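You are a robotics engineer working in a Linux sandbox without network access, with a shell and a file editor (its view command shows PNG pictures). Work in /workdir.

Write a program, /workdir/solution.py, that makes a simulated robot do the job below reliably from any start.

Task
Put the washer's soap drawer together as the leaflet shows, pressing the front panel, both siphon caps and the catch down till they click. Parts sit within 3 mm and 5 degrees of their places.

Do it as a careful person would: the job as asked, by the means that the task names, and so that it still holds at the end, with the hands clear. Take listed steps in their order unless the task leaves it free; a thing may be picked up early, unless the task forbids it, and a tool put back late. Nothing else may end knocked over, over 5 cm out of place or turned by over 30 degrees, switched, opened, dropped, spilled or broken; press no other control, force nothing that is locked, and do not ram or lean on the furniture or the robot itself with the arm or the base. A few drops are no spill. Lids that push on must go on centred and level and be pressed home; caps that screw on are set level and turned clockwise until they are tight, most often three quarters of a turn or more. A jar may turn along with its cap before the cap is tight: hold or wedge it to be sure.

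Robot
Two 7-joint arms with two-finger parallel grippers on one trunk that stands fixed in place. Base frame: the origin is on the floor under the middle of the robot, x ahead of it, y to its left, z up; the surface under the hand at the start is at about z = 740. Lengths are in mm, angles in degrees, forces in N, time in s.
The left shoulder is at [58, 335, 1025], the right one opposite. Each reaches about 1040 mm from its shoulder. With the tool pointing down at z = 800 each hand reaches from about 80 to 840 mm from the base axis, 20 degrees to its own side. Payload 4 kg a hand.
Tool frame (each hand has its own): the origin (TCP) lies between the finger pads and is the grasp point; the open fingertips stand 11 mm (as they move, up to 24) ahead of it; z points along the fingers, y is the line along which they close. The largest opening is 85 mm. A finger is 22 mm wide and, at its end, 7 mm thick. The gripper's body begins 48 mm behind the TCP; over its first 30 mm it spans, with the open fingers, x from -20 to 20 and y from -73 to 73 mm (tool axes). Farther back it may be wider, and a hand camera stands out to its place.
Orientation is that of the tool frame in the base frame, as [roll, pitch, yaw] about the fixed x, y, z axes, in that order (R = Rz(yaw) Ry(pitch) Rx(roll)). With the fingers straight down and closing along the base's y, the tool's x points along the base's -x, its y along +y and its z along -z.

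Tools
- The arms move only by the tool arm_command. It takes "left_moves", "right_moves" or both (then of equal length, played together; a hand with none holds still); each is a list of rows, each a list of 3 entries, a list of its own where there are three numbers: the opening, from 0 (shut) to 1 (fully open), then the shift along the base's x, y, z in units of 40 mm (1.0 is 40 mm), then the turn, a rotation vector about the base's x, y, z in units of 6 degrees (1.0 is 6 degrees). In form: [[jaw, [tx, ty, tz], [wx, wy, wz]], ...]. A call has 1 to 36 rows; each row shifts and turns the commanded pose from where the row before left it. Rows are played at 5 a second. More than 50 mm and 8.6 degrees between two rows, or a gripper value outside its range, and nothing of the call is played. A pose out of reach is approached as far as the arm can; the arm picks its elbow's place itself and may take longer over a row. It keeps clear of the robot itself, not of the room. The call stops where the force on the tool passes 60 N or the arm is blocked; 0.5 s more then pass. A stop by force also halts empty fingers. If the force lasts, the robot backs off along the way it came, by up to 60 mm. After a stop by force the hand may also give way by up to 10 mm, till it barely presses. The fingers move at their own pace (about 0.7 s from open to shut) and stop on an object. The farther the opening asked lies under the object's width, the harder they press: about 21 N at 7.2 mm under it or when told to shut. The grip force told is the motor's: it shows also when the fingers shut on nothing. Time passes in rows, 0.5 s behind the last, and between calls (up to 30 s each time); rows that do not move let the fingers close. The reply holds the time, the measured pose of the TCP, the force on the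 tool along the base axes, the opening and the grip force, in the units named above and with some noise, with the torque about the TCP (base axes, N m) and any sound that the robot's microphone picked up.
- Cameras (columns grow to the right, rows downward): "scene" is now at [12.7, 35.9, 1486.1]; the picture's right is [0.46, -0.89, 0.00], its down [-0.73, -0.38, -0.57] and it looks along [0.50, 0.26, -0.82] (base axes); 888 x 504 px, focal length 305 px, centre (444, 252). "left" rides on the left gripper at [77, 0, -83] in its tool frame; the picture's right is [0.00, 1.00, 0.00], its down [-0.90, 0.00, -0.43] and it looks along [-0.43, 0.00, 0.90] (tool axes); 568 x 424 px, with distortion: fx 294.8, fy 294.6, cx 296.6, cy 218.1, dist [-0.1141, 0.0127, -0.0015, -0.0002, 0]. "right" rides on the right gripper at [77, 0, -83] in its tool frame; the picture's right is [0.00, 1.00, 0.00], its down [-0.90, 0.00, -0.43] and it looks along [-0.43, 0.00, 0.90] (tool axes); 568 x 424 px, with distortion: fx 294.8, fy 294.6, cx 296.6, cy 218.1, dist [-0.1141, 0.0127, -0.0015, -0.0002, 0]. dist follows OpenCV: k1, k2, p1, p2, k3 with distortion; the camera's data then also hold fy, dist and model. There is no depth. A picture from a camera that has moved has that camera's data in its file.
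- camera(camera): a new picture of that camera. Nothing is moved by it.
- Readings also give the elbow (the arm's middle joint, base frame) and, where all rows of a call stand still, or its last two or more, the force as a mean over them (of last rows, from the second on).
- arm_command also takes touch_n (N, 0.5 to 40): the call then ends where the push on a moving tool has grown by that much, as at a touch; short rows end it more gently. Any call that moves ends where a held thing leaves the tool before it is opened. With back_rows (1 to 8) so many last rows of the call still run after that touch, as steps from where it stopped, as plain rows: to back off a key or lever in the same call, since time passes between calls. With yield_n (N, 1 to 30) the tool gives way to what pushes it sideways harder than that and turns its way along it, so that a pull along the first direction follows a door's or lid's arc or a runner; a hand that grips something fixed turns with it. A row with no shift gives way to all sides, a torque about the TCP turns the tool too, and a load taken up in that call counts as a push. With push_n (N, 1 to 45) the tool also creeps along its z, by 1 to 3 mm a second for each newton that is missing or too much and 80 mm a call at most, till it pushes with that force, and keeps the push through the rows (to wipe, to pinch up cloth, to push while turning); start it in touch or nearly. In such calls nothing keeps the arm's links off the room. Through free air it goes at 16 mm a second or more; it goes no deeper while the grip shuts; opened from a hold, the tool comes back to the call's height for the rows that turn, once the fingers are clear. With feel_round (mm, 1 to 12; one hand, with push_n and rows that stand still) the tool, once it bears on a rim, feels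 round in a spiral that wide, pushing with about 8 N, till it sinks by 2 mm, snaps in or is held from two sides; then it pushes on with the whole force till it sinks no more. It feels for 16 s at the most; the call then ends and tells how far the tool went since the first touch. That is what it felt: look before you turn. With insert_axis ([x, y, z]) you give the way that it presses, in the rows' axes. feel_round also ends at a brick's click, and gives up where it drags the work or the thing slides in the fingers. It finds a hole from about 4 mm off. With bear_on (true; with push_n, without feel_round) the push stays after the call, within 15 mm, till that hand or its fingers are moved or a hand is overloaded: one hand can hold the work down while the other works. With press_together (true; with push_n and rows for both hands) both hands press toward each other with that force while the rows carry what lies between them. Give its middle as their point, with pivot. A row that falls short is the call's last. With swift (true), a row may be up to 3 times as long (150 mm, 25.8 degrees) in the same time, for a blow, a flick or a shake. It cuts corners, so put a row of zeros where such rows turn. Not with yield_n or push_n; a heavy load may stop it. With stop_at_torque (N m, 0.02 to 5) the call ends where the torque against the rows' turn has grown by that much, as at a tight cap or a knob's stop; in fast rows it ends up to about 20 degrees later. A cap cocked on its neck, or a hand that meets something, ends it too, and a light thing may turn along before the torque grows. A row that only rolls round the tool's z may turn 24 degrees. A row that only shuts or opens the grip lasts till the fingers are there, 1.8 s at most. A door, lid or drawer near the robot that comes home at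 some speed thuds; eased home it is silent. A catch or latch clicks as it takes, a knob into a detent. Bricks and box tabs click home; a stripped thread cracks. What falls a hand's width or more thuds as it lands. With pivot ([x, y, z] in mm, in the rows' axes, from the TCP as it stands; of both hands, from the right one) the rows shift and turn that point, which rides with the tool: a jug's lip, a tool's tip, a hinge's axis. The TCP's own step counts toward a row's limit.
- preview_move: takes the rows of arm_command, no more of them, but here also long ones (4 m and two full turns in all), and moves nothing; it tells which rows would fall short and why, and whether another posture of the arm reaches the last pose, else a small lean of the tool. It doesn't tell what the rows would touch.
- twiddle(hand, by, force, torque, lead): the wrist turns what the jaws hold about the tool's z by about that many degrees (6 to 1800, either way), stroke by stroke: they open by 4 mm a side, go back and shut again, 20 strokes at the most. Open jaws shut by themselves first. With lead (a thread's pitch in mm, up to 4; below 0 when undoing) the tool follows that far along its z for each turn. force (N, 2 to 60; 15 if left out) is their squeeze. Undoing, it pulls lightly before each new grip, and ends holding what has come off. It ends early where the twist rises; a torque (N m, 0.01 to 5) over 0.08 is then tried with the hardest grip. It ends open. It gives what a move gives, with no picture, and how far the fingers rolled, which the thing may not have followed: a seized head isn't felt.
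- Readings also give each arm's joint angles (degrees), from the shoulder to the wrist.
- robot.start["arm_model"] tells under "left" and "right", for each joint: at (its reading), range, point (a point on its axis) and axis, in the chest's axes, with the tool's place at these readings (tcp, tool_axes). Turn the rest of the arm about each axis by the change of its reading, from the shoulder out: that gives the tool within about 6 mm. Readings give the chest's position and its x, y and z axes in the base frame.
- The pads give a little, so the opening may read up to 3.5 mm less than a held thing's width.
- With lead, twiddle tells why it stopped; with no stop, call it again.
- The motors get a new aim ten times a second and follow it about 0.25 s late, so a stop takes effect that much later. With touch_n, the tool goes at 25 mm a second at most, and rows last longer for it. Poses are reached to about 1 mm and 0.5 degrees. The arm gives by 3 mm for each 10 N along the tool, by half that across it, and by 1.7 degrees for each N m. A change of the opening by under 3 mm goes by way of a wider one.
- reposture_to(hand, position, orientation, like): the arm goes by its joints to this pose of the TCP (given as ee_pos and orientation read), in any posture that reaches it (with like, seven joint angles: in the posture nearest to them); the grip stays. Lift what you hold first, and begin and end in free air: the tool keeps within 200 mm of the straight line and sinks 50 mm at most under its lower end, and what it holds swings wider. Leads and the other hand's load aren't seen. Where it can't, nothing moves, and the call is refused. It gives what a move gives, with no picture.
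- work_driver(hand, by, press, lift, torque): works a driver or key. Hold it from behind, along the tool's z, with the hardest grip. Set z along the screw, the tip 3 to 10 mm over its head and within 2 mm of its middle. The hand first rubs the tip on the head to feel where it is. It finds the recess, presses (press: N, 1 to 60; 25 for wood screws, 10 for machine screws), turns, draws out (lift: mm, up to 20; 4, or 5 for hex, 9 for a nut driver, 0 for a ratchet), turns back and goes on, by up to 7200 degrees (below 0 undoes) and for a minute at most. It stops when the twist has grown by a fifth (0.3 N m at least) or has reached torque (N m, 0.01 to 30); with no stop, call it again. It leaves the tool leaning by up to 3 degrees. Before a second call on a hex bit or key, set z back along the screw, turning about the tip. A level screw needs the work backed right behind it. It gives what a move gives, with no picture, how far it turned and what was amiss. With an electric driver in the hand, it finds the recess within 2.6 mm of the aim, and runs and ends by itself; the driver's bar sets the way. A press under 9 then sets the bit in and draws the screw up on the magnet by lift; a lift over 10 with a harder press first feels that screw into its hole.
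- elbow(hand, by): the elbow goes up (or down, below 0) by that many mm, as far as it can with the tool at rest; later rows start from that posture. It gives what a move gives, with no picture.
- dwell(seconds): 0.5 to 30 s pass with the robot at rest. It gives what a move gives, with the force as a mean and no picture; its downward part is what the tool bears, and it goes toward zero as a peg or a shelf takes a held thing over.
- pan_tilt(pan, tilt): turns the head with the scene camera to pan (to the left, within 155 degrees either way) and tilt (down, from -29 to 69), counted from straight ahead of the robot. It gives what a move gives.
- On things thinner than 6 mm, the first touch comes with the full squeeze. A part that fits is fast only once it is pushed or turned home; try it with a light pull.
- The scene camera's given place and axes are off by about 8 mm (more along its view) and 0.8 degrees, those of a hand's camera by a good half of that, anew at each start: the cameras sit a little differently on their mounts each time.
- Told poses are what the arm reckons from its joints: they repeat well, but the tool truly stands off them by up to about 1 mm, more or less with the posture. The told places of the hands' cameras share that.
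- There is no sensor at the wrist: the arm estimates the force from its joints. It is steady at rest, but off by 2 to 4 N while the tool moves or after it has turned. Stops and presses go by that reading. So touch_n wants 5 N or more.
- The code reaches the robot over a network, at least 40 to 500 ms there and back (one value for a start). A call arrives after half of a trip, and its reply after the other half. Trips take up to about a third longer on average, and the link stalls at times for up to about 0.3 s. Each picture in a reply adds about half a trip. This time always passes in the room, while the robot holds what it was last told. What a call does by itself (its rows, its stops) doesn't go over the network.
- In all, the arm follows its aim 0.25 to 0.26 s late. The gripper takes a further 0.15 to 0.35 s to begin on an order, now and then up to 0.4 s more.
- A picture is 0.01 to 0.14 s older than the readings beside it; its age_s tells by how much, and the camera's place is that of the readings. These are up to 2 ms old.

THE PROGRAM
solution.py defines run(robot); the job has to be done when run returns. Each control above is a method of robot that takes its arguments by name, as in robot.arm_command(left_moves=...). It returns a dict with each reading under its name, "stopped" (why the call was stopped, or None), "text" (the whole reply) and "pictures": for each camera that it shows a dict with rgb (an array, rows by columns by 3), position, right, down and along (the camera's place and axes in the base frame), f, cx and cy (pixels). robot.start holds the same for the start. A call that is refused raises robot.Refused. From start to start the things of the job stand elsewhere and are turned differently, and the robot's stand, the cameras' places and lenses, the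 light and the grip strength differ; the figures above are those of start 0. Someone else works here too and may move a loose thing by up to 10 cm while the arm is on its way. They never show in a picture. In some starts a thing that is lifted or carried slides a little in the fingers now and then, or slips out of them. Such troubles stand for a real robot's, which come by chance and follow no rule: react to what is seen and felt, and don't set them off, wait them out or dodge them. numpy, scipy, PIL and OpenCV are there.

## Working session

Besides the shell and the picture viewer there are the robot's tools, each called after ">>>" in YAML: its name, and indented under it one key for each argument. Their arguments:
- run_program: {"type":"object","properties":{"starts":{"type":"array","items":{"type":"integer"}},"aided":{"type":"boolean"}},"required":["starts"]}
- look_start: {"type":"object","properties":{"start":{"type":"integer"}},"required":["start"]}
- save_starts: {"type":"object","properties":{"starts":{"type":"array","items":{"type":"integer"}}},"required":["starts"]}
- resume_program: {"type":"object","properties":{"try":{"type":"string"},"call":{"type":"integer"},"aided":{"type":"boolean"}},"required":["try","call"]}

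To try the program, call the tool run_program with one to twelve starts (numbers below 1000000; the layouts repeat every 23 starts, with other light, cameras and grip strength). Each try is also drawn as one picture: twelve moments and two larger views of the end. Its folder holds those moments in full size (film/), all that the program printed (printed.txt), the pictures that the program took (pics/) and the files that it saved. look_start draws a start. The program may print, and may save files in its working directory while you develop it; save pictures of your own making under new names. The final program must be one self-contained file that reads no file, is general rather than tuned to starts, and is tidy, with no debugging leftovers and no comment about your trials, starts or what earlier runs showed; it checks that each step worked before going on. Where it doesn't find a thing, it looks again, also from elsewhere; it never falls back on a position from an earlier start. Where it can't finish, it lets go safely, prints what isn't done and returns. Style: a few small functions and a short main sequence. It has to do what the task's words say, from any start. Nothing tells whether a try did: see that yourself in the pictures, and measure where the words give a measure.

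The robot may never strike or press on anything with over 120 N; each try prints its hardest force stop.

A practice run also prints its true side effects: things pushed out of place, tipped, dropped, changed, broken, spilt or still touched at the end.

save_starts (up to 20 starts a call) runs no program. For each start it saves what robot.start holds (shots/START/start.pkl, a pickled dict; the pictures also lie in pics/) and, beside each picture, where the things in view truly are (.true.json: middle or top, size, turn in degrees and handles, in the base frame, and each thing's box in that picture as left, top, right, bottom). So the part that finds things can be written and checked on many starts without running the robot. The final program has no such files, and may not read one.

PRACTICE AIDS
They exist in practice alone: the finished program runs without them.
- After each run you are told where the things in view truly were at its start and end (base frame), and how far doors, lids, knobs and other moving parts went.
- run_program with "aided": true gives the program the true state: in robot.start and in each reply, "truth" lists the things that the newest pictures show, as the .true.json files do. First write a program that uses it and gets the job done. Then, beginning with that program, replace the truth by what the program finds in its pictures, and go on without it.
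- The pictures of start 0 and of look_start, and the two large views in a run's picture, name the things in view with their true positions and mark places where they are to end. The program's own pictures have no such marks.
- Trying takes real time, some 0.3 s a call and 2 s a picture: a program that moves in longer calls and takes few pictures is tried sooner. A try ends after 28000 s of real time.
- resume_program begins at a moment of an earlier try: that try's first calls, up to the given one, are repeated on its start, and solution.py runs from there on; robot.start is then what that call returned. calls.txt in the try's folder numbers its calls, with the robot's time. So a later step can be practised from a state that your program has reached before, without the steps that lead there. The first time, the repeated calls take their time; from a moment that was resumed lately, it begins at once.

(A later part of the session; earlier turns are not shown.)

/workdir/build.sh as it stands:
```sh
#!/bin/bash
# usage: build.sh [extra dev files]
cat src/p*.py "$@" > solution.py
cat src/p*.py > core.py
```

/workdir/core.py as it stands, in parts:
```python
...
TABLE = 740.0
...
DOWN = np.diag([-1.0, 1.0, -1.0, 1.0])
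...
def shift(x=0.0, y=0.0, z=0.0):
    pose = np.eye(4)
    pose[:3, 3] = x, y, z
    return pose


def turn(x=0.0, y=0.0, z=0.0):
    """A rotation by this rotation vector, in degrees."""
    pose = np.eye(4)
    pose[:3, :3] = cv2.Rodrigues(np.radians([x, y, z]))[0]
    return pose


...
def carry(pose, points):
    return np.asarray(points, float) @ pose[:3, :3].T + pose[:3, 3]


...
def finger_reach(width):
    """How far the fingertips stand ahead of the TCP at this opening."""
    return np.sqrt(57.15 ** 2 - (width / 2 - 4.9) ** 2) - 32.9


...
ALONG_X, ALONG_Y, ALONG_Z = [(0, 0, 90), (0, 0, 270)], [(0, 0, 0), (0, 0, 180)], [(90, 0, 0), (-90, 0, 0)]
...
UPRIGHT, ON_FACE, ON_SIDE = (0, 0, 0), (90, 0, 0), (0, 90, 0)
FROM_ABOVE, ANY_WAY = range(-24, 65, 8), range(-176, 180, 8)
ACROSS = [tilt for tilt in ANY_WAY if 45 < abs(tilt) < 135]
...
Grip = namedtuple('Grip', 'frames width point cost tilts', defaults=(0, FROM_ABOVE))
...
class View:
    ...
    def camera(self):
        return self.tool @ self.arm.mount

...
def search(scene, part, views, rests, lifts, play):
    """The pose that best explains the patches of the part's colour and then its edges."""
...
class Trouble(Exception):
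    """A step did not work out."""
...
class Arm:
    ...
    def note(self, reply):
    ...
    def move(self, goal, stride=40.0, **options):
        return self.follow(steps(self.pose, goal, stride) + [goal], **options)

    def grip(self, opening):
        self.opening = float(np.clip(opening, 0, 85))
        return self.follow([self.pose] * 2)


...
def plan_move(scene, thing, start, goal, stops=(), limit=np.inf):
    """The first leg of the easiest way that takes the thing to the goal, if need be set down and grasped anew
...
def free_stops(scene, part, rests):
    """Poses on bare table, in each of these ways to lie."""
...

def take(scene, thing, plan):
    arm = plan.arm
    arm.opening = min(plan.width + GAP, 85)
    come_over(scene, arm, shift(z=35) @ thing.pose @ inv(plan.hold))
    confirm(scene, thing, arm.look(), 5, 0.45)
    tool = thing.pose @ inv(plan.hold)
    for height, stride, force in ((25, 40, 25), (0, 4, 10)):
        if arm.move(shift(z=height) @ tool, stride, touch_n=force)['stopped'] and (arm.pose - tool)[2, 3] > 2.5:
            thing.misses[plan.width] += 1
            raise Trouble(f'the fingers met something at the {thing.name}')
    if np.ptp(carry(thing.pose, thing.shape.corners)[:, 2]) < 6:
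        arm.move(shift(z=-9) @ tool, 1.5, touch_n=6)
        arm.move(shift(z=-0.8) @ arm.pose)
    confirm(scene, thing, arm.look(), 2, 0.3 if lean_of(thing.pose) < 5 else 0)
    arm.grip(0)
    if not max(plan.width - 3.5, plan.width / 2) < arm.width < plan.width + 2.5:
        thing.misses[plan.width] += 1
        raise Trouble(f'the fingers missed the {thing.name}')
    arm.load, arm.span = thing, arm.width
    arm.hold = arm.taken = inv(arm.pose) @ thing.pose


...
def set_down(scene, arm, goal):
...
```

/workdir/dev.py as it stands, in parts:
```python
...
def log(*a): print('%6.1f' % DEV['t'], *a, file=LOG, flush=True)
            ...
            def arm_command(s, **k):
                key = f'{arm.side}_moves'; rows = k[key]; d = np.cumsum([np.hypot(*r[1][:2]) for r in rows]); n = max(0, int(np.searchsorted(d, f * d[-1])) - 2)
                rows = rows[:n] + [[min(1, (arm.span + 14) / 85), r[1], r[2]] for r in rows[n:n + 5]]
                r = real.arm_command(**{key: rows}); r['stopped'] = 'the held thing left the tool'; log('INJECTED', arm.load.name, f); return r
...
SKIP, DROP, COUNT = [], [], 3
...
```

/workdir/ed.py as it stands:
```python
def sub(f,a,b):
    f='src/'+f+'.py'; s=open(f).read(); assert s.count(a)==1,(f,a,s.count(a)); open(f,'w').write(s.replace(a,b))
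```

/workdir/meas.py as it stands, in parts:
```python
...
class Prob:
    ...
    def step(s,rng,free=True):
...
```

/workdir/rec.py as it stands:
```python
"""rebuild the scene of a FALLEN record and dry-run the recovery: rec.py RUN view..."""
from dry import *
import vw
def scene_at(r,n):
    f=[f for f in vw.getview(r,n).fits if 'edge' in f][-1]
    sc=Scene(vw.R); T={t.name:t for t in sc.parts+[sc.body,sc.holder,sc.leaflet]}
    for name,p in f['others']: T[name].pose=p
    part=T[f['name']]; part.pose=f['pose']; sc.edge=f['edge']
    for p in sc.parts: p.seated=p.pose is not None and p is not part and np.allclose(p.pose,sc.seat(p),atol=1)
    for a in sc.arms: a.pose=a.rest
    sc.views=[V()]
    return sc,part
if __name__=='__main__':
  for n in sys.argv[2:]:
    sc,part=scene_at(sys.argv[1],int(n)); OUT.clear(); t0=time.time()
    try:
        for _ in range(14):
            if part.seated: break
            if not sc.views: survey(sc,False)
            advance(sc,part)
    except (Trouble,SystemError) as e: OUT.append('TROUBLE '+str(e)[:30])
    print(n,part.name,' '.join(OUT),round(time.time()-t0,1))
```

```bash
cd /workdir && for r in 1 19; do grep -E "FALLEN|PLAN|TROUBLE|SET DOWN|TOUCH|held [0-9]" runs/033_start$r/log.txt | sed -E 's/array//; s/ +/ /g' | tail -n +4 | cut -c1-140 | awk -v r=$r 'r==1 ? NR<=19 : (NR>=3 && (/PLAN.*pick/ || /TROUBLE/ || /held [0-9]/))'; echo; done
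```

```text
 133.9 > right stopped in row 11 (right hand): TOUCH | F [-2.3 -0.5 1.1]
 138.7 SET DOWN [ 634.9 -78.2 739.4 -177.8 0. ]
 138.7 TROUBLE in insert the powder comb does not go in
 157.1 FALLEN powder comb [635. -46. 742. 90.] 0.78 F v21-24 cpu 25 ('true', ([636., -46., 742., 90.]))
 208.2 FALLEN powder comb [635. -46. 742. 90.] 0.69 F v25-27 cpu 18 ('true', ([636., -46., 742., 90.]))
 208.2 PLAN powder comb pick right w50 cost 148 tilts 2 2 [ 614.9 -293.9 741.8 173.5 90. ] cpu 2
 239.6 > right stopped in row 8 (right hand): TOUCH | F [-1.3 -0.8 -0.6]
 246.1 held 50.7 [ 0.8 -0. 0.3 -0.2 -1.3 -0.3]
 246.1 PLAN powder comb held right w47 cost 130 tilts 2 3 [ 614.9 -293.9 741.8 173.5 90. ] cpu 1
 263.2 > right stopped in row 11 (right hand): TOUCH | F [0.3 1.2 0.1]
 269.6 SET DOWN [ 614.9 -293.9 741.8 173.5 90. ]
 269.6 PLAN powder comb pick right w26 cost 64 tilts 50 40 seat cpu 2
 287.0 > right stopped in row 5 (right hand): TOUCH | F [0.4 0.2 1.3]
 290.5 TROUBLE in pick_up the fingers missed the powder comb
 334.9 FALLEN powder comb [ 597. -319. 742. 90.] 0.81 F v35-42 cpu 27 ('true', ([ 598., -319., 742., 90.]))
 380.6 FALLEN powder comb [ 598. -318. 743. 90.] 0.75 F v43-45 cpu 16 ('true', ([ 598., -319., 742., 90.]))
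 380.6 PLAN powder comb pick right w26 cost 74 tilts 26 64 seat cpu 1
 411.9 > right stopped in row 6 (right hand): TOUCH | F [ 0.6 -1.5 0.9]
 416.1 TROUBLE in pick_up the fingers missed the powder comb

 137.8 TROUBLE in insert the powder comb does not go in
 198.0 PLAN powder comb pick right w50 cost 147 tilts 2 2 [ 593.4 -293.9 741.8 173.5 90. ] cpu 1
 235.7 held 50.8 [-0.6 -0.3 0.4 0.2 -0.7 1. ]
 253.6 PLAN powder comb pick right w26 cost 65 tilts 50 40 seat cpu 2
 269.4 held 26.0 [ 1. -1. 0.1 1.3 0. -0.6]
 298.9 PLAN liquid gate pick right w4 cost 61 tilts 40 40 seat cpu 1
 316.4 held 4.0 [ 1. -0.1 0. 0.1 1.5 -0. ]
 355.0 TROUBLE in insert the liquid gate does not go in
 399.2 PLAN liquid gate pick right w50 cost 150 tilts 2 2 [ 593.4 -294.2 741.8 173.5 90. ] cpu 1
 425.0 held 50.8 [-1.3 0.1 -0. -0.1 -0.9 0.8]
 442.8 PLAN liquid gate pick right w26 cost 68 tilts 50 40 seat cpu 1
 456.8 TROUBLE in pick_up the fingers missed the liquid gate
 531.6 PLAN liquid gate pick right w26 cost 75 tilts 50 40 seat cpu 1
 558.7 held 26.0 [-2.2 -0.1 -0. -0.1 -0.5 -0.4]
```

```bash
cd /workdir && cat exp.py | head -60; grep -E "^ (27|28|29|40|41)[0-9]\." runs/033_start1/log.txt | cut -c1-130; grep -E "^ (26[0-9])\." runs/033_start19/log.txt | cut -c1-130
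```

```text
def assemble(scene):
    survey(scene, False)
    part = scene.parts[6]; DEV['on'] = 0
    pick_up(scene, part, next_move(scene, part)); arm = scene.holding(part)
    stop = shift(470, -220)
    up = shift(*stop[:2, 3], TABLE + 3) @ turn(z=yaw_of(part.pose))
    come_over(scene, arm, up @ turn(25) @ inv(arm.hold)); arm.move(up @ turn(25) @ inv(arm.hold), 8); let_go(arm)
    part.astray = True; survey(scene, False); DEV['on'] = 0
    while not (plan := next_move(scene, part)).direct or lean_of(part.pose @ inv(plan.hold) @ DOWN) < 45:
        if plan.direct:
            part.grasps[:] = [g for g in part.grasps if not 0.3 < abs(g[2][2, 2]) < 0.6]; continue
        try: pick_up(scene, part, plan); set_down(scene, plan.arm, plan.goal)
        except Trouble: survey(scene, False); DEV['on'] = 0
    arm, spot = plan.arm, part.pose; log('AT', xyz(spot), xyz(spot @ inv(plan.hold) @ DOWN))
    frame, sign = min(((f, s) for f in ALONG_X for s in (1, -1)), key=lambda k: np.linalg.norm(untwist(plan.hold @ part.grasp(Grip(ALONG_X, 26, (0, 0, 63), 0, ()), k[0], 40 * k[1]))[:3]))
    trials = [(t, z, p, s) for s in (0, 22) for t, z in ((40, 63), (48, 60), (64, 58)) for p in (-0.5, 1.5, 3)]
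    for tilt, z, press, squeeze in trials + trials[::-1][:9]:
        hold = inv(part.grasp(Grip(ALONG_X, 26, (0, 0, z), 0, ()), frame, tilt * sign)); res = ''
        arm.opening = 40.0; arm.load = None
        come_over(scene, arm, shift(z=70) @ part.pose @ inv(hold))
        v = arm.look(); part.pose, m = fit(part, part.pose, [v], [], [0.05, 0.05, 10, 10, 10, 0.2]); 
        if m < 0.6:
            f = search(scene, part, [v], [ON_FACE], [0], FLAT, FLIPS); part.pose = min((f.pose @ turn(z=a) for a in (0, 180)), key=lambda p: -p[2, 1] * spot[2, 1]); res += 'refound '
        tool = part.pose @ inv(hold)
        arm.move(shift(z=10) @ tool); arm.move(tool, 4, touch_n=10); arm.move(shift(z=-9) @ tool, 1.5, touch_n=6)
        h0 = (arm.pose - tool)[2, 3]
        arm.move(shift(z=-press) @ arm.pose); res += 'h %.1f %.1f F %.0f ' % (h0, (arm.pose - tool)[2, 3], arm.force[2])
        arm.grip(squeeze); arm.follow([arm.pose] * 2); res += 'w %.1f F %.0f ' % (arm.width, arm.force[2])
        try:
            if abs(arm.width - 25.5) > 2: raise Trouble('missed')
            arm.load, arm.span = part, arm.width; arm.hold = arm.taken = inv(arm.pose) @ part.pose
            arm.move(shift(z=35) @ arm.pose, 10); res += 'lifted %.1f ' % arm.width
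            high = shift(z=60) @ arm.pose; arm.move(high)
            upr = shift(*high[:3, 3] - tool[:3, 3]) @ shift(*tool[:3, 3]) @ turn(*spot[:3, 0] * -90 * spot[2, 1]) @ shift(*-tool[:3, 3]) @ tool
            if not arm.reaches(upr, 8): upr = high
            arm.move(upr); arm.move(shift(y=80) @ upr); arm.move(upr); arm.move(high)
            h = arm.hold; measure_hold(arm, arm.look()); res += 'OK w %.1f slid %.1f %.1f' % (arm.width, *apart(part, inv(h) @ h, inv(h) @ arm.hold)) + (' noturn' if upr is high else '')
            arm.move(shift(z=10) @ spot @ inv(arm.hold)); arm.move(shift(z=-3) @ spot @ inv(arm.hold), 2, touch_n=7); let_go(arm); part.pose = spot
        except Trouble as e:
            res += 'FAIL ' + str(e)[-12:]; arm.load = None; arm.grip(40); arm.move(shift(z=40) @ arm.pose)
            part.pose = tool @ hold
            if 'lifted' in res:
                part.astray = True; survey(scene, False); DEV['on'] = 0
                p = plan_move(scene, part, part.pose, spot); pick_up(scene, part, p); set_down(scene, p.arm, p.goal); part.pose = spot
                come_over(scene, arm, spot @ inv(hold))
        log('TRIAL', np.round(xyz(tool @ DOWN)), tilt, z, press, squeeze, res)
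 278.7    fit powder comb v [33] [-0.   0.   0.   0.1 -0.8  0. ] 0.93
 287.0    > right stopped in row 5 (right hand): TOUCH |  F [0.4 0.2 1.3]
 288.2    fit powder comb v [34] [-0.   0.   0.2 -0.  -0.3  0.2] 0.94
 290.5 TROUBLE in pick_up the fingers missed the powder comb
 403.4    fit powder comb v [46] [-0.  -0.  -0.  -0.3  0.4  0.1] 0.87
 411.9    > right stopped in row 6 (right hand): TOUCH |  F [ 0.6 -1.5  0.9]
 413.1    fit powder comb v [47] [-0.  -0.   0.   0.3 -0.3  0. ] 0.85
 416.1 TROUBLE in pick_up the fingers missed the powder comb
 264.8    > right stopped in row 4 (right hand): TOUCH |  F [ 1.6 -2.5  1.4]
 265.9    fit powder comb v [34] [-0.   0.   0.3 -0.2  0.1  0.1] 0.89
 269.4    fit powder comb v [35] [ 0.3 -1.  -0.5  0.8  0.7 -0.4] 0.94
 269.4    fit powder comb v [35] [ 0.2 -1.9  0.   1.8  0.1 -1.4] 0.95
 269.4    fit powder comb v [35] [ 0.2 -1.9 -0.   1.8  0.1 -1.4] 0.94
 269.4   held 26.0 [ 1.  -1.   0.1  1.3  0.  -0.6]
 269.4 PLAN powder comb held right w22 cost 23 tilts 50 39 seat cpu 0
```

```bash
cd /workdir && grep -E " (28[5-9]|29[0-2])\.[0-9] s" runs/033_start1/calls.txt; cat > exp2.py <<'E'


def run(robot):
    import pickle
    arm = Arm.__new__(Arm); arm.robot, arm.side, arm.load, arm.opening = robot, 'right', None, 40.0
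    arm.note(robot.start); ims = []
    def show(tag):
        r = robot.arm_command(right_moves=[[arm.opening / 85, [0, 0, 0], [0, 0, 0]]]); arm.note(r)
        print(tag, 'w %.1f' % arm.width, 'gf', r['right_gripper_force'], 'F', arm.force, 'z %.1f' % arm.pose[2, 3])
        ims.append(robot.camera(camera='right')['pictures']['right']['rgb'][60:400, 150:450])
    show('start')
    for o in (33, 28, 24, 20, 0):
        arm.grip(o); show(o)
    cv2.imwrite('steps.png', np.vstack([np.hstack(ims[:3]), np.hstack(ims[3:])])[:, :, ::-1])
E
./build.sh exp2.py
```

```text
103 285.2 s arm_command
104 287.0 s arm_command
105 288.2 s arm_command
106 288.6 s camera
107 290.5 s arm_command
108 291.6 s arm_command
```

>>> resume_program:
  try: "033_start1"
  call: 105
  aided: true

```text
start 1: the program ran to its end; ended at 308 s after 17 calls; force stops 0; side effects: cajetin comb is still touched; picture: runs/034_start1/film.png
truly, at the start (base frame, mm): soap drawer body middle [697.0, 112.0, 771.0], turned 170.0 degrees; blue grille middle [526.0, 209.0, 753.0], turned 161.0 degrees; yellow grille middle [521.0, -55.0, 753.0], turned -30.0 degrees; tablet sieve middle [523.0, -166.0, 762.0], turned 107.0 degrees; liquid gate middle [672.0, -154.0, 781.0], turned -100.0 degrees; powder comb middle [712.0, -160.0, 781.0], turned -100.0 degrees; blue siphon cap middle [769.0, 295.0, 758.0], turned -82.0 degrees; yellow siphon cap middle [817.0, -41.0, 758.0], turned -80.0 degrees; release catch middle [633.0, 265.0, 751.0], turned 103.0 degrees; drawer front panel middle [653.0, 405.0, 773.0], turned -39.0 degrees; small pine holder middle [692.0, -157.0, 753.0], turned -10.0 degrees
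truly, at the end (base frame, mm): soap drawer body middle [697.0, 112.0, 771.0], turned 170.0 degrees; blue grille middle [526.0, 209.0, 753.0], turned 161.0 degrees; yellow grille middle [521.0, -55.0, 753.0], turned -30.0 degrees; tablet sieve middle [523.0, -166.0, 762.0], turned 107.0 degrees; liquid gate middle [672.0, -153.0, 781.0], turned -100.0 degrees; powder comb middle [611.0, -329.0, 742.0], turned -7.0 degrees; blue siphon cap middle [769.0, 295.0, 758.0], turned -82.0 degrees; yellow siphon cap middle [817.0, -41.0, 758.0], turned -80.0 degrees; release catch middle [633.0, 265.0, 751.0], turned 103.0 degrees; drawer front panel middle [653.0, 405.0, 773.0], turned -39.0 degrees; small pine holder middle [691.0, -157.0, 753.0], turned -10.0 degrees
start w 40.0 gf 0.2 F [ 0.5 -0.2  3.3] z 762.9
33 w 33.6 gf 0.3 F [-0.9  0.2  3.3] z 763.4
28 w 28.0 gf 0.3 F [ 0.1 -0.7  4.3] z 763.4
24 w 25.5 gf 3.5 F [ 0.7 -0.5  3.1] z 763.6
20 w 25.5 gf 16.4 F [ 0.  -0.8  3.2] z 763.6
0 w 25.5 gf 26.5 F [ 0.4 -0.4  3.3] z 763.6
```

```bash
cd /workdir && ls runs/034_start1 && grep -E "FALLEN" runs/033_start1/log.txt | cut -c1-80 | tail -6
```

```text
calls.txt
film
film.png
pics
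printed.txt
solution.py
steps.png
 464.1 FALLEN powder comb [ 598. -316.  742.   90.] 0.74 F v48-55 cpu 29 ('true'
 509.8 FALLEN powder comb [ 599. -315.  743.   90.] 0.73 F v56-58 cpu 14 ('true'
 590.4 FALLEN powder comb [ 604. -309.  742.   90.] 0.72 F v61-68 cpu 27 ('true'
 636.1 FALLEN powder comb [ 604. -309.  742.   90.] 0.72 F v69-71 cpu 14 ('true'
 716.2 FALLEN powder comb [ 506. -322.  742.   90.] 0.78 F v74-81 cpu 23 ('true'
 762.5 FALLEN powder comb [ 507. -322.  743.   90.] 0.77 F v82-84 cpu 16 ('true'
```

View /workdir/runs/034_start1/steps.png

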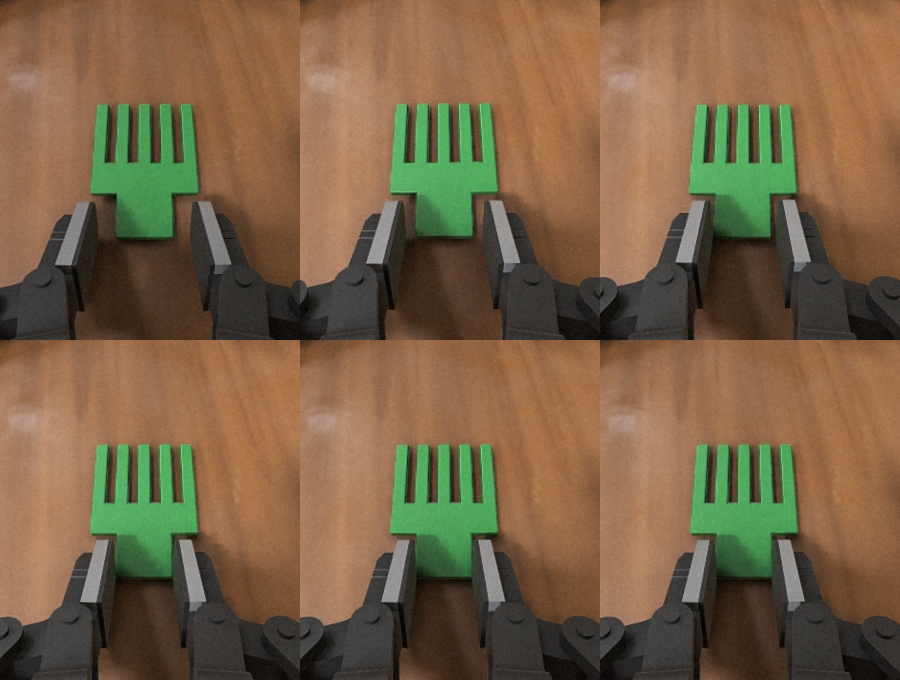

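```bash
cd /workdir && python3 - <<'E'
from ed import sub
sub('p6_steps','''    if np.ptp(carry(thing.pose, thing.shape.corners)[:, 2]) < 6:
''','''    if thin:
''')
sub('p6_steps','''def take(scene, thing, plan):
    arm = plan.arm
''','''def take(scene, thing, plan):
    """Grasps the thing. On a plate that lies flat the fingertips rest on the table and close step by step."""
    arm, thin = plan.arm, np.ptp(carry(thing.pose, thing.shape.corners)[:, 2]) < 6
''')
sub('p6_steps','''    arm.grip(0)
    if not max''','''    for opening in [plan.width + gap for gap in (7, 2, -2, -6) if thin] + [0]:
        arm.grip(opening)
    if not max''')
E
python3 - <<'E'
import re
L=open('runs/033_start1/log.txt').read().split('\n'); C=[l.split() for l in open('runs/033_start1/calls.txt')]
for i,l in enumerate(L):
    if 'fingers missed' in l:
        t=L[i-1].split()[0]; print([c[0] for c in C if abs(float(c[1])-float(t))<.06], t, [x for x in L[:i] if 'pick' in x and 'PLAN' in x][-1][7:70])
E
cat > exp2.py <<'E'


def run(robot):
    arm = Arm.__new__(Arm); arm.robot, arm.side, arm.load = robot, 'right', None
    arm.note(robot.start); w = round(arm.width) - 14; out = [w]
    for o in (w + 7, w + 2, w - 2, w - 6, 0):
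        arm.grip(o); out.append(arm.width)
    arm.move(shift(z=35) @ arm.pose, 10); print(out, 'lifted', arm.width)
E
./build.sh exp2.py
```

```text
['105'] 288.2 PLAN powder comb pick right w26 cost 64 tilts 50 40 seat cpu 2
['140'] 413.1 PLAN powder comb pick right w26 cost 74 tilts 26 64 seat cpu 1
['175'] 540.5 PLAN powder comb pick right w26 cost 79 tilts 26 64 seat cpu 1
['210'] 666.1 PLAN powder comb pick right w26 cost 84 tilts 26 64 seat cpu 1
```

>>> resume_program:
  try: "033_start1"
  call: 140
  aided: true

```text
start 1: the program ran to its end; ended at 426 s after 6 calls; force stops 0; side effects: none; picture: runs/035_start1/film.png
truly, at the start (base frame, mm): soap drawer body middle [697.0, 112.0, 771.0], turned 170.0 degrees; blue grille middle [526.0, 209.0, 753.0], turned 161.0 degrees; yellow grille middle [521.0, -55.0, 753.0], turned -30.0 degrees; tablet sieve middle [523.0, -166.0, 762.0], turned 107.0 degrees; liquid gate middle [672.0, -154.0, 781.0], turned -100.0 degrees; powder comb middle [712.0, -160.0, 781.0], turned -100.0 degrees; blue siphon cap middle [769.0, 295.0, 758.0], turned -82.0 degrees; yellow siphon cap middle [817.0, -41.0, 758.0], turned -80.0 degrees; release catch middle [633.0, 265.0, 751.0], turned 103.0 degrees; drawer front panel middle [653.0, 405.0, 773.0], turned -39.0 degrees; small pine holder middle [692.0, -157.0, 753.0], turned -10.0 degrees
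truly, at the end (base frame, mm): soap drawer body middle [697.0, 112.0, 771.0], turned 170.0 degrees; blue grille middle [526.0, 209.0, 753.0], turned 161.0 degrees; yellow grille middle [521.0, -55.0, 753.0], turned -30.0 degrees; tablet sieve middle [523.0, -166.0, 762.0], turned 107.0 degrees; liquid gate middle [672.0, -153.0, 781.0], turned -100.0 degrees; powder comb middle [603.0, -311.0, 742.0], turned 33.0 degrees; blue siphon cap middle [769.0, 295.0, 758.0], turned -82.0 degrees; yellow siphon cap middle [817.0, -41.0, 758.0], turned -80.0 degrees; release catch middle [633.0, 265.0, 751.0], turned 103.0 degrees; drawer front panel middle [653.0, 405.0, 773.0], turned -39.0 degrees; small pine holder middle [691.0, -157.0, 753.0], turned -10.0 degrees
[26, 30.8, 28.8, 24.9, 20.4, 0.0] lifted 0.0
```

>>> resume_program:
  try: "033_start1"
  call: 210
  aided: true

```text
start 1: the program ran to its end; ended at 678 s after 6 calls; force stops 0; side effects: none; picture: runs/036_start1/film.png
truly, at the start (base frame, mm): soap drawer body middle [697.0, 112.0, 771.0], turned 170.0 degrees; blue grille middle [526.0, 209.0, 753.0], turned 161.0 degrees; yellow grille middle [521.0, -55.0, 753.0], turned -30.0 degrees; tablet sieve middle [523.0, -166.0, 762.0], turned 107.0 degrees; liquid gate middle [672.0, -154.0, 781.0], turned -100.0 degrees; powder comb middle [712.0, -160.0, 781.0], turned -100.0 degrees; blue siphon cap middle [769.0, 295.0, 758.0], turned -82.0 degrees; yellow siphon cap middle [817.0, -41.0, 758.0], turned -80.0 degrees; release catch middle [633.0, 265.0, 751.0], turned 103.0 degrees; drawer front panel middle [653.0, 405.0, 773.0], turned -39.0 degrees; small pine holder middle [692.0, -157.0, 753.0], turned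 -10.0 degrees
truly, at the end (base frame, mm): soap drawer body middle [697.0, 112.0, 771.0], turned 170.0 degrees; blue grille middle [526.0, 209.0, 753.0], turned 161.0 degrees; yellow grille middle [521.0, -55.0, 753.0], turned -30.0 degrees; tablet sieve middle [523.0, -166.0, 762.0], turned 107.0 degrees; liquid gate middle [672.0, -153.0, 781.0], turned -100.0 degrees; powder comb middle [507.0, -322.0, 742.0], turned 36.0 degrees; blue siphon cap middle [769.0, 295.0, 758.0], turned -82.0 degrees; yellow siphon cap middle [817.0, -41.0, 758.0], turned -80.0 degrees; release catch middle [633.0, 265.0, 751.0], turned 103.0 degrees; drawer front panel middle [653.0, 405.0, 773.0], turned -39.0 degrees; small pine holder middle [691.0, -157.0, 753.0], turned -10.0 degrees
[26, 33.3, 28.3, 22.7, 19.9, 0.0] lifted 0.0
```

```bash
cd /workdir; cat > exp2.py <<'E'


def run(robot):
    arm = Arm.__new__(Arm); arm.robot, arm.side, arm.load, arm.opening = robot, 'right', None, 40.0
    arm.note(robot.start); ims = []
    def show(tag):
        tips = carry(arm.pose, [(x, y * arm.width / 2, finger_reach(arm.width)) for x in (-11, 11) for y in (-1, 1)])[:, 2] - TABLE
        print(tag, 'w %.1f' % arm.width, 'F', arm.force, 'tips', np.sort(tips)[:2].round(1))
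        ims.append(cv2.resize(robot.camera(camera='right')['pictures']['right']['rgb'][150:330, 200:400], None, fx=2, fy=2))
    show('start')
    for o in (33, 28, 24, 20, 0):
        arm.grip(o); show(o)
    cv2.imwrite('steps.png', np.vstack([np.hstack(ims[:3]), np.hstack(ims[3:])])[:, :, ::-1])
E
./build.sh exp2.py
```

```text
(no output)
```

>>> resume_program:
  try: "033_start1"
  call: 140
  aided: true

```text
start 1: the program ran to its end; ended at 426 s after 11 calls; force stops 0; side effects: cajetin comb is still touched; picture: runs/037_start1/film.png
truly, at the start (base frame, mm): soap drawer body middle [697.0, 112.0, 771.0], turned 170.0 degrees; blue grille middle [526.0, 209.0, 753.0], turned 161.0 degrees; yellow grille middle [521.0, -55.0, 753.0], turned -30.0 degrees; tablet sieve middle [523.0, -166.0, 762.0], turned 107.0 degrees; liquid gate middle [672.0, -154.0, 781.0], turned -100.0 degrees; powder comb middle [712.0, -160.0, 781.0], turned -100.0 degrees; blue siphon cap middle [769.0, 295.0, 758.0], turned -82.0 degrees; yellow siphon cap middle [817.0, -41.0, 758.0], turned -80.0 degrees; release catch middle [633.0, 265.0, 751.0], turned 103.0 degrees; drawer front panel middle [653.0, 405.0, 773.0], turned -39.0 degrees; small pine holder middle [692.0, -157.0, 753.0], turned -10.0 degrees
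truly, at the end (base frame, mm): soap drawer body middle [697.0, 112.0, 771.0], turned 170.0 degrees; blue grille middle [526.0, 209.0, 753.0], turned 161.0 degrees; yellow grille middle [521.0, -55.0, 753.0], turned -30.0 degrees; tablet sieve middle [523.0, -166.0, 762.0], turned 107.0 degrees; liquid gate middle [672.0, -153.0, 781.0], turned -100.0 degrees; powder comb middle [603.0, -311.0, 742.0], turned 36.0 degrees; blue siphon cap middle [769.0, 295.0, 758.0], turned -82.0 degrees; yellow siphon cap middle [817.0, -41.0, 758.0], turned -80.0 degrees; release catch middle [633.0, 265.0, 751.0], turned 103.0 degrees; drawer front panel middle [653.0, 405.0, 773.0], turned -39.0 degrees; small pine holder middle [691.0, -157.0, 753.0], turned -10.0 degrees
start w 40.3 F [ 0.4 -1.5  2.5] tips [0. 0.]
33 w 32.8 F [ 1.1 -1.6  2.5] tips [-0.3 -0.3]
28 w 28.8 F [-0.9 -2.6  4.6] tips [-0.2 -0.2]
24 w 24.1 F [ 1.4 -2.8  4.5] tips [-0.2 -0.2]
20 w 20.4 F [ 0.4 -3.   3.9] tips [0.4 0.4]
0 w 0.0 F [-0.4 -2.6  2.6] tips [-0.6 -0.6]
```

View /workdir/runs/037_start1/steps.png

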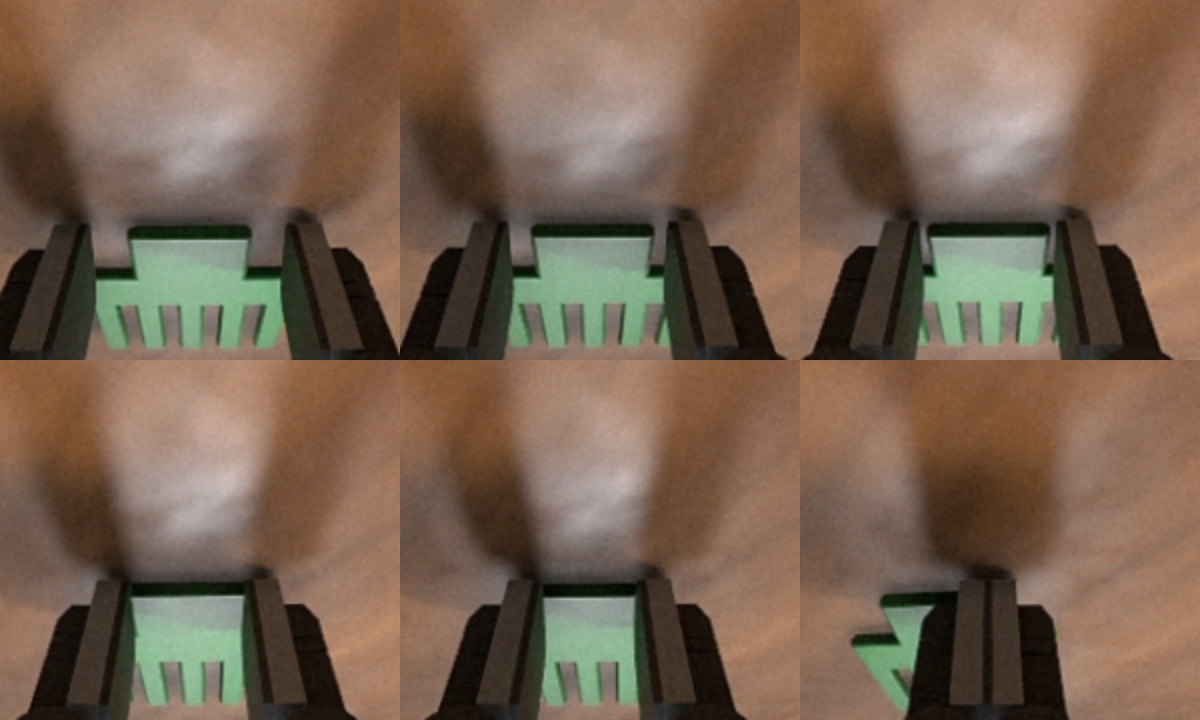

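```bash
cd /workdir && python3 - <<'E'
from ed import sub
sub('p2_things','''                        Grip(ALONG_X, 50, (0, 0, 38), 15, ANY_WAY), Grip(ALONG_X, 26, (0, 0, 62), 20, ACROSS),
                        Grip(ALONG_X, 50, (0, 0, 10), 25, ACROSS), Grip(ALONG_Z, 70, (0, 0, 35), 25, ANY_WAY)])''',
'''                        Grip(ALONG_X, 26, (0, 0, 57.5), 20, (-64, -56, -48, 48, 56, 64)),
                        Grip(ALONG_X, 50, (0, 0, 38), 15, ANY_WAY), Grip(ALONG_X, 50, (0, 0, 10), 25, ACROSS),
                        Grip(ALONG_Z, 70, (0, 0, 35), 25, ANY_WAY)])''')
E
cat > inj2.py <<'E'
# lays each plate flat on the table once, so that it has to be picked up lying (aided runs only)
SKIP = ['front panel', 'yellow siphon cap', 'blue siphon cap', 'yellow grille', 'blue grille', 'tablet sieve', 'release catch']; DROP = []; WHERE = (0, 1)
_insert2 = insert; FAKE = Counter()
def insert(scene, arm, goal):
    part = arm.load; FAKE[part.name] += 1
    if FAKE[part.name] > 1: return _insert2(scene, arm, goal)
    stops = list(free_stops(scene, part, [UPRIGHT])); np.random.default_rng(int(arm.pose[0, 3])).shuffle(stops)
    plan = next(filter(None, (plan_move(scene, part, part.pose, shift(z=4) @ s @ turn(x=20), limit=60) for s in stops)))
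    set_down(scene, arm, plan.goal); log('INJECTED', part.name, 'laid'); raise Trouble('laid down')
E
./build.sh dev.py inj2.py; python3 rec.py 029_start13 128
```

```text
128 powder comb TROUBLE no hand can bring the powder c 1.9
```

>>> run_program:
  starts: [1,19,5,12]
  aided: true

```text
start 1: the program ran to its end; ended at 1039 s after 360 calls; force stops 0; side effects: cajetin gate on the floor; picture: runs/038_start1/film.png
truly, at the start (base frame, mm): soap drawer body middle [697.0, 112.0, 771.0], turned 170.0 degrees; blue grille middle [526.0, 209.0, 753.0], turned 161.0 degrees; yellow grille middle [521.0, -55.0, 753.0], turned -30.0 degrees; tablet sieve middle [523.0, -166.0, 762.0], turned 107.0 degrees; liquid gate middle [672.0, -154.0, 781.0], turned -100.0 degrees; powder comb middle [712.0, -160.0, 781.0], turned -100.0 degrees; blue siphon cap middle [769.0, 295.0, 758.0], turned -82.0 degrees; yellow siphon cap middle [817.0, -41.0, 758.0], turned -80.0 degrees; release catch middle [633.0, 265.0, 751.0], turned 103.0 degrees; drawer front panel middle [653.0, 405.0, 773.0], turned -39.0 degrees; small pine holder middle [692.0, -157.0, 753.0], turned -10.0 degrees
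truly, at the end (base frame, mm): soap drawer body middle [697.0, 115.0, 771.0], turned 170.0 degrees; blue grille middle [526.0, 209.0, 753.0], turned 161.0 degrees; yellow grille middle [521.0, -55.0, 753.0], turned -29.0 degrees; tablet sieve middle [523.0, -166.0, 762.0], turned 107.0 degrees; liquid gate middle [412.0, -653.0, 2.0], turned -71.0 degrees; powder comb middle [738.0, 31.0, 779.0], turned -10.0 degrees; blue siphon cap middle [769.0, 295.0, 758.0], turned -82.0 degrees; yellow siphon cap middle [817.0, -41.0, 758.0], turned -80.0 degrees; release catch middle [633.0, 265.0, 751.0], turned 103.0 degrees; drawer front panel middle [653.0, 405.0, 773.0], turned -39.0 degrees
Looking again: laid down
Looking again: the fingers missed the powder comb
Looking again: the fingers missed the powder comb
Looking again: the fingers missed the powder comb
Looking again: laid down
Looking again: the liquid gate cannot be put in as it is held
Looking again: the liquid gate cannot be put in as it is held
Looking again: the liquid gate cannot be put in as it is held
Looking again: the liquid gate cannot be put in as it is held
Stopped because gave up. Not done: liquid gate, tablet sieve, release catch.

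start 19: the program ran to its end; ended at 836 s after 324 calls; force stops 0; side effects: none; picture: runs/038_start19/film.png
truly, at the start (base frame, mm): soap drawer body middle [693.0, 129.0, 771.0], turned 171.0 degrees; blue grille middle [534.0, 246.0, 753.0], turned 10.0 degrees; yellow grille middle [491.0, 50.0, 753.0], turned -150.0 degrees; tablet sieve middle [596.0, -95.0, 762.0], turned -95.0 degrees; liquid gate middle [753.0, -143.0, 781.0], turned -117.0 degrees; powder comb middle [789.0, -161.0, 781.0], turned -117.0 degrees; blue siphon cap middle [690.0, 290.0, 758.0], turned -62.0 degrees; yellow siphon cap middle [722.0, -21.0, 758.0], turned -96.0 degrees; release catch middle [438.0, 263.0, 751.0], turned -31.0 degrees; drawer front panel middle [648.0, 427.0, 773.0], turned 4.0 degrees
truly, at the end (base frame, mm): soap drawer body middle [694.0, 130.0, 771.0], turned 171.0 degrees; blue grille middle [534.0, 246.0, 753.0], turned 10.0 degrees; yellow grille middle [491.0, 50.0, 753.0], turned -150.0 degrees; tablet sieve middle [596.0, -95.0, 762.0], turned -96.0 degrees; liquid gate middle [753.0, 151.0, 779.0], turned -9.0 degrees; powder comb middle [738.0, 57.0, 779.0], turned -10.0 degrees; blue siphon cap middle [690.0, 290.0, 758.0], turned -62.0 degrees; yellow siphon cap middle [722.0, -21.0, 758.0], turned -96.0 degrees; release catch middle [438.0, 263.0, 751.0], turned -31.0 degrees; drawer front panel middle [648.0, 427.0, 773.0], turned 4.0 degrees
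Looking again: laid down
Looking again: the powder comb slipped out of the fingers
Looking again: the powder comb slipped out of the fingers
Looking again: laid down
Looking again: the liquid gate slipped out of the fingers

start 5: the program ran to its end; ended at 848 s after 330 calls; force stops 0; side effects: none; picture: runs/038_start5/film.png
truly, at the start (base frame, mm): soap drawer body middle [679.0, 108.0, 771.0], turned -91.0 degrees; blue grille middle [831.0, 289.0, 753.0], turned -177.0 degrees; yellow grille middle [503.0, 84.0, 753.0], turned 8.0 degrees; tablet sieve middle [631.0, -312.0, 762.0], turned 143.0 degrees; liquid gate middle [756.0, -173.0, 781.0], turned -105.0 degrees; powder comb middle [795.0, -184.0, 781.0], turned -105.0 degrees; blue siphon cap middle [723.0, 256.0, 758.0], turned -81.0 degrees; yellow siphon cap middle [826.0, 78.0, 758.0], turned -6.0 degrees; release catch middle [604.0, 304.0, 751.0], turned 81.0 degrees; drawer front panel middle [592.0, 381.0, 773.0], turned 10.0 degrees; small pine holder middle [775.0, -178.0, 753.0], turned -15.0 degrees
truly, at the end (base frame, mm): soap drawer body middle [683.0, 107.0, 771.0], turned -90.0 degrees; blue grille middle [831.0, 289.0, 753.0], turned -177.0 degrees; yellow grille middle [503.0, 84.0, 753.0], turned 8.0 degrees; tablet sieve middle [631.0, -312.0, 762.0], turned 143.0 degrees; liquid gate middle [470.0, -35.0, 742.0], turned -177.0 degrees; powder comb middle [748.0, 162.0, 779.0], turned -90.0 degrees; blue siphon cap middle [723.0, 256.0, 758.0], turned -81.0 degrees; yellow siphon cap middle [826.0, 78.0, 758.0], turned -6.0 degrees; release catch middle [604.0, 304.0, 751.0], turned 81.0 degrees; drawer front panel middle [592.0, 381.0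, 773.0], turned 10.0 degrees
Looking again: the powder comb slipped out of the fingers
Looking again: laid down
Looking again: the liquid gate slipped out of the fingers
Looking again: the fingers missed the liquid gate
Looking again: the liquid gate slipped out of the fingers
Looking again: the fingers missed the liquid gate
Stopped because gave up. Not done: liquid gate, tablet sieve, release catch.

start 12: the program ran to its end; ended at 832 s after 327 calls; force stops 0; side effects: none; picture: runs/038_start12/film.png
truly, at the start (base frame, mm): soap drawer body middle [687.0, -17.0, 771.0], turned 177.0 degrees; blue grille middle [583.0, 166.0, 753.0], turned -169.0 degrees; yellow grille middle [528.0, -281.0, 753.0], turned 168.0 degrees; tablet sieve middle [526.0, -99.0, 762.0], turned -18.0 degrees; liquid gate middle [715.0, -232.0, 781.0], turned -103.0 degrees; powder comb middle [754.0, -241.0, 781.0], turned -103.0 degrees; blue siphon cap middle [704.0, 172.0, 758.0], turned -86.0 degrees; yellow siphon cap middle [659.0, -192.0, 758.0], turned -109.0 degrees; release catch middle [475.0, 74.0, 751.0], turned 4.0 degrees; drawer front panel middle [601.0, 313.0, 773.0], turned 163.0 degrees; small pine holder middle [734.0, -236.0, 753.0], turned -13.0 degrees
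truly, at the end (base frame, mm): soap drawer body middle [708.0, 3.0, 771.0], turned 154.0 degrees; blue grille middle [583.0, 166.0, 753.0], turned -169.0 degrees; yellow grille middle [528.0, -281.0, 753.0], turned 168.0 degrees; tablet sieve middle [526.0, -99.0, 762.0], turned -18.0 degrees; liquid gate middle [771.0, 5.0, 779.0], turned -27.0 degrees; powder comb middle [728.0, -80.0, 779.0], turned -27.0 degrees; blue siphon cap middle [704.0, 172.0, 758.0], turned -86.0 degrees; yellow siphon cap middle [656.0, -196.0, 758.0], turned -116.0 degrees; release catch middle [475.0, 74.0, 751.0], turned 4.0 degrees; drawer front panel middle [601.0, 313.0, 773.0], turned 163.0 degrees
Looking again: laid down
Looking again: the powder comb slipped out of the fingers
Looking again: the powder comb slipped out of the fingers
Looking again: laid down
```

```bash
cd /workdir; for r in 1 19 5 12; do echo "== $r"; python3 - runs/038_start$r/log.txt <<'E'
import re,sys
o=[]
for l in open(sys.argv[1]):
    l=re.sub(r'\s+',' ',l).strip()
    if m:=re.search(r'PLAN \w+ (\w+) pick (\w)\w+ w(\d+) cost (\d+) tilts (\d+) (\d+) (seat)?',l): o.append('\n%s %s %s w%s %s>%s %s'%(l.split()[0],m[1],m[2],m[3],m[5],m[6],m[7] or 'table'))
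    elif m:=re.search(r'held ([\d.]+) \[(.*)\]',l): o.append('h%s turn%s'%(m[1],m[2].split()[1]))
    elif m:=re.search(r'SLIP \w+ \[(.*?)\].* w ([\d.]+)',l): o.append('SLIP z%s w%s'%(m[1].split()[2],m[2]))
    elif m:=re.search('missed|NO PLAN|SET DOWN|INJECTED|BODY|down [-\d.]+|GAVE UP',l): o.append(m[0])
print(' '.join(o).strip())
E
done
```

```text
== 1
67.0 comb r w26 24>24 seat h26.0 turn0.7 SET DOWN INJECTED 
176.1 comb r w26 44>40 seat missed 
291.8 comb r w50 2>2 table h50.7 turn0. SET DOWN 
350.8 comb r w26 50>40 seat missed 
463.7 comb r w26 50>40 seat missed 
591.4 comb r w26 50>40 seat h26.0 turn0.3 down -4.6 
672.5 gate r w26 40>40 seat h26.0 turn0.3 SET DOWN INJECTED 
754.9 gate r w50 2>2 table h50.7 turn0.1 NO PLAN NO PLAN NO PLAN NO PLAN GAVE UP
== 19
73.7 comb r w26 24>24 seat h26.0 turn-0.1 SET DOWN INJECTED 
167.7 comb l w26 50>40 seat h26.0 turn-0.4 SLIP z905.6 w0.0 
289.8 comb r w50 12>14 table h50.4 turn0.2 SLIP z868.1 w16.4 
406.7 comb r w70 0>0 table h69.9 turn0.1 SET DOWN 
460.7 comb r w26 50>40 seat h26.0 turn-0.4 down 0.3 
508.6 gate r w26 40>40 seat h26.0 turn-0.1 SET DOWN INJECTED 
588.6 gate r w50 2>2 table h50.8 turn-0.1 SET DOWN 
641.9 gate r w26 50>40 seat SLIP z790.4 w0.0 
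745.4 gate r w26 50>40 seat h25.6 turn-0.9 down 0.9
== 5
61.2 comb r w26 40>40 seat h26.0 turn-0.1 SLIP z911.1 w0.0 
159.7 comb r w50 2>2 table h50.8 turn-0.1 SET DOWN 
211.6 comb l w26 50>40 seat h25.5 turn2.3 down 1.2 
265.3 gate r w26 24>24 seat h26.0 turn-0.3 SET DOWN INJECTED 
345.0 gate r w50 2>2 table h50.8 turn-0.3 SLIP z850.9 w0.5 
449.6 gate l w26 50>40 seat missed 
557.0 gate r w50 2>2 table h50.8 turn0.1 SET DOWN 
604.8 gate l w26 50>40 seat h26.0 turn0.2 SLIP z908.3 w0.0 
715.1 gate l w26 50>40 seat missed GAVE UP
== 12
59.7 comb r w26 16>16 seat h26.0 turn-0.4 SET DOWN INJECTED 
155.3 comb r w50 2>2 table h50.8 turn-0.3 SET DOWN 
210.7 comb r w26 50>40 seat h26.0 turn-0.4 SLIP z910.8 w0.0 NO PLAN BODY 
432.8 comb r w70 8>8 table h69.9 turn-0.9 SET DOWN 
485.8 comb r w26 50>40 seat SLIP z797.3 w0.0 
593.4 comb r w26 50>40 seat h26.0 turn-0.5 down 0.3 
662.6 gate r w26 24>24 seat h26.0 turn-0.1 SET DOWN INJECTED 
743.5 gate r w26 50>40 seat h26.0 turn-0.4 down 0.5<stdin>:8: SyntaxWarning: invalid escape sequence '\d'
<stdin>:8: SyntaxWarning: invalid escape sequence '\d'
<stdin>:8: SyntaxWarning: invalid escape sequence '\d'
<stdin>:8: SyntaxWarning: invalid escape sequence '\d'
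```

```bash
cd /workdir && grep -A16 "754.9 PLAN" runs/038_start1/log.txt | cut -c1-150; tail -4 runs/038_start1/log.txt | cut -c1-150; cat dry2.py
```

```text
 754.9 PLAN liquid gate pick right w50 cost 154 tilts 2 2 [ 614.8 -294.2  741.8  173.5   90. ] cpu 1
 774.4    fit liquid gate v [86] [ 0.   0.  -0.3  0.6 -1.1  0.1] 0.80
 783.0    > right stopped in row 8 (right hand): TOUCH |  F [ 1.5 -0.9  0.3]
 784.2    fit liquid gate v [87] [ 0.  -0.   0.2 -0.2 -0.5 -0.1] 0.75
 794.7    off right [-0.3 -0.3  0.1 -1.1 -0.   3.6] [675.  72.  16.]
 794.7    fit liquid gate v [88] [-0.1  0.8 -0.1  0.1  0.3 -1. ] 0.87
 794.7    fit liquid gate v [88] [ 0.3  1.3  0.4  1.2 -0.1 -2. ] 1.00
 794.7    fit liquid gate v [88] [ 0.1  0.   0.   0.   0.  -0. ] 1.00
 794.7   held 50.7 [ 1.8  0.1  0.3  0.1 -2.   0.1]
 794.7 NO PLAN liquid gate
 794.7 TROUBLE in advance the liquid gate cannot be put in as it is held
 841.7    fit drawer body v [94] [-0.  -0.  -0.9  0.6 -0.7 -0.5] 0.95
 841.7    fit drawer body v [94] [-0.   0.  -0.9  0.6 -0.7 -0.5] 0.80
 841.7    fit drawer body v [94] [-0.   0.   0.   0.7  0.1 -0.5] 0.95
 841.7 find body [696.6 115.3 739.5 170.1   0. ] edge 434.0
 841.7 leaflet [ 915.    70.9  740.  -106.6    0. ]
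 841.7 find tablet sieve [ 522.8 -165.2  739.7  -72.4    0. ] 0.65 (0.05, 0.2) [89, 90, 91, 92, 93, 94, 95, 96] cpu 3
 997.8 find release catch [632.8 265.3 739.8 103.5   0. ] 0.83 (0.05, 0.2) [113, 114, 115, 116, 117, 118, 119, 120] cpu 1
 997.8 GAVE UP liquid gate
1033.3    > right  | heard: thud F [-3.4  0.5 -2.8]
1039.2 END cpu 293
"""dry run of fallen parts: dry2.py part_index rest_x,rest_y n"""
from dry import *
def fallen(k,rest,seed):
    rng=np.random.default_rng(seed); sc=scene_of(seed%23); sc.edge=380; part=sc.parts[k]
    if any(p.pose is None for p in sc.parts): sc.parts=[p for p in sc.parts if p.pose is not None or p is part]
    if part.pose is None: part.pose=shift(560,-200,TABLE)
    for p in sc.parts[:sc.parts.index(part)]: p.seated=True
    sc.place(sc.body,sc.body.pose); pts=sc.clutter(part); a,b=part.pose[:2,3],sc.seat(part)[:2,3]
    while True:
        x,y=a+(b-a)*rng.uniform(0,.9)+rng.normal(0,40,2); pose=part.resting(x,y,turn(z=rng.uniform(0,360))@turn(*rest))
        if x>400 and has_room(part,pose,pts,1) and np.abs(carry(inv(sc.body.pose),[x,y,0])[:2]/[84,100]).max()>1: break
    part.pose=pose
    for a in sc.arms: a.pose=a.rest
    sc.views=[V()]
    return sc,part
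if __name__=='__main__':
  k=int(sys.argv[1]); rest=tuple(map(int,sys.argv[2].split(',')))+(0,); ok=0; N=int(sys.argv[3])
  for seed in range(N):
    sc,part=fallen(k,rest,seed); OUT.clear(); t0=time.time(); at=np.r_[carry(part.pose,part.shape.middle)[:2],yaw_of(part.pose)].round()
    try:
        for _ in range(14):
            if part.seated: break
            if not sc.views: survey(sc,False)
            advance(sc,part)
    except (Trouble,SystemError) as e: OUT.append('TROUBLE '+str(e)[:30])
    ok+=part.seated
    if not part.seated or len(sys.argv)>4: print(seed,at,' '.join(OUT),round(time.time()-t0,1))
  print(part.name,rest,ok,'of',N)
```

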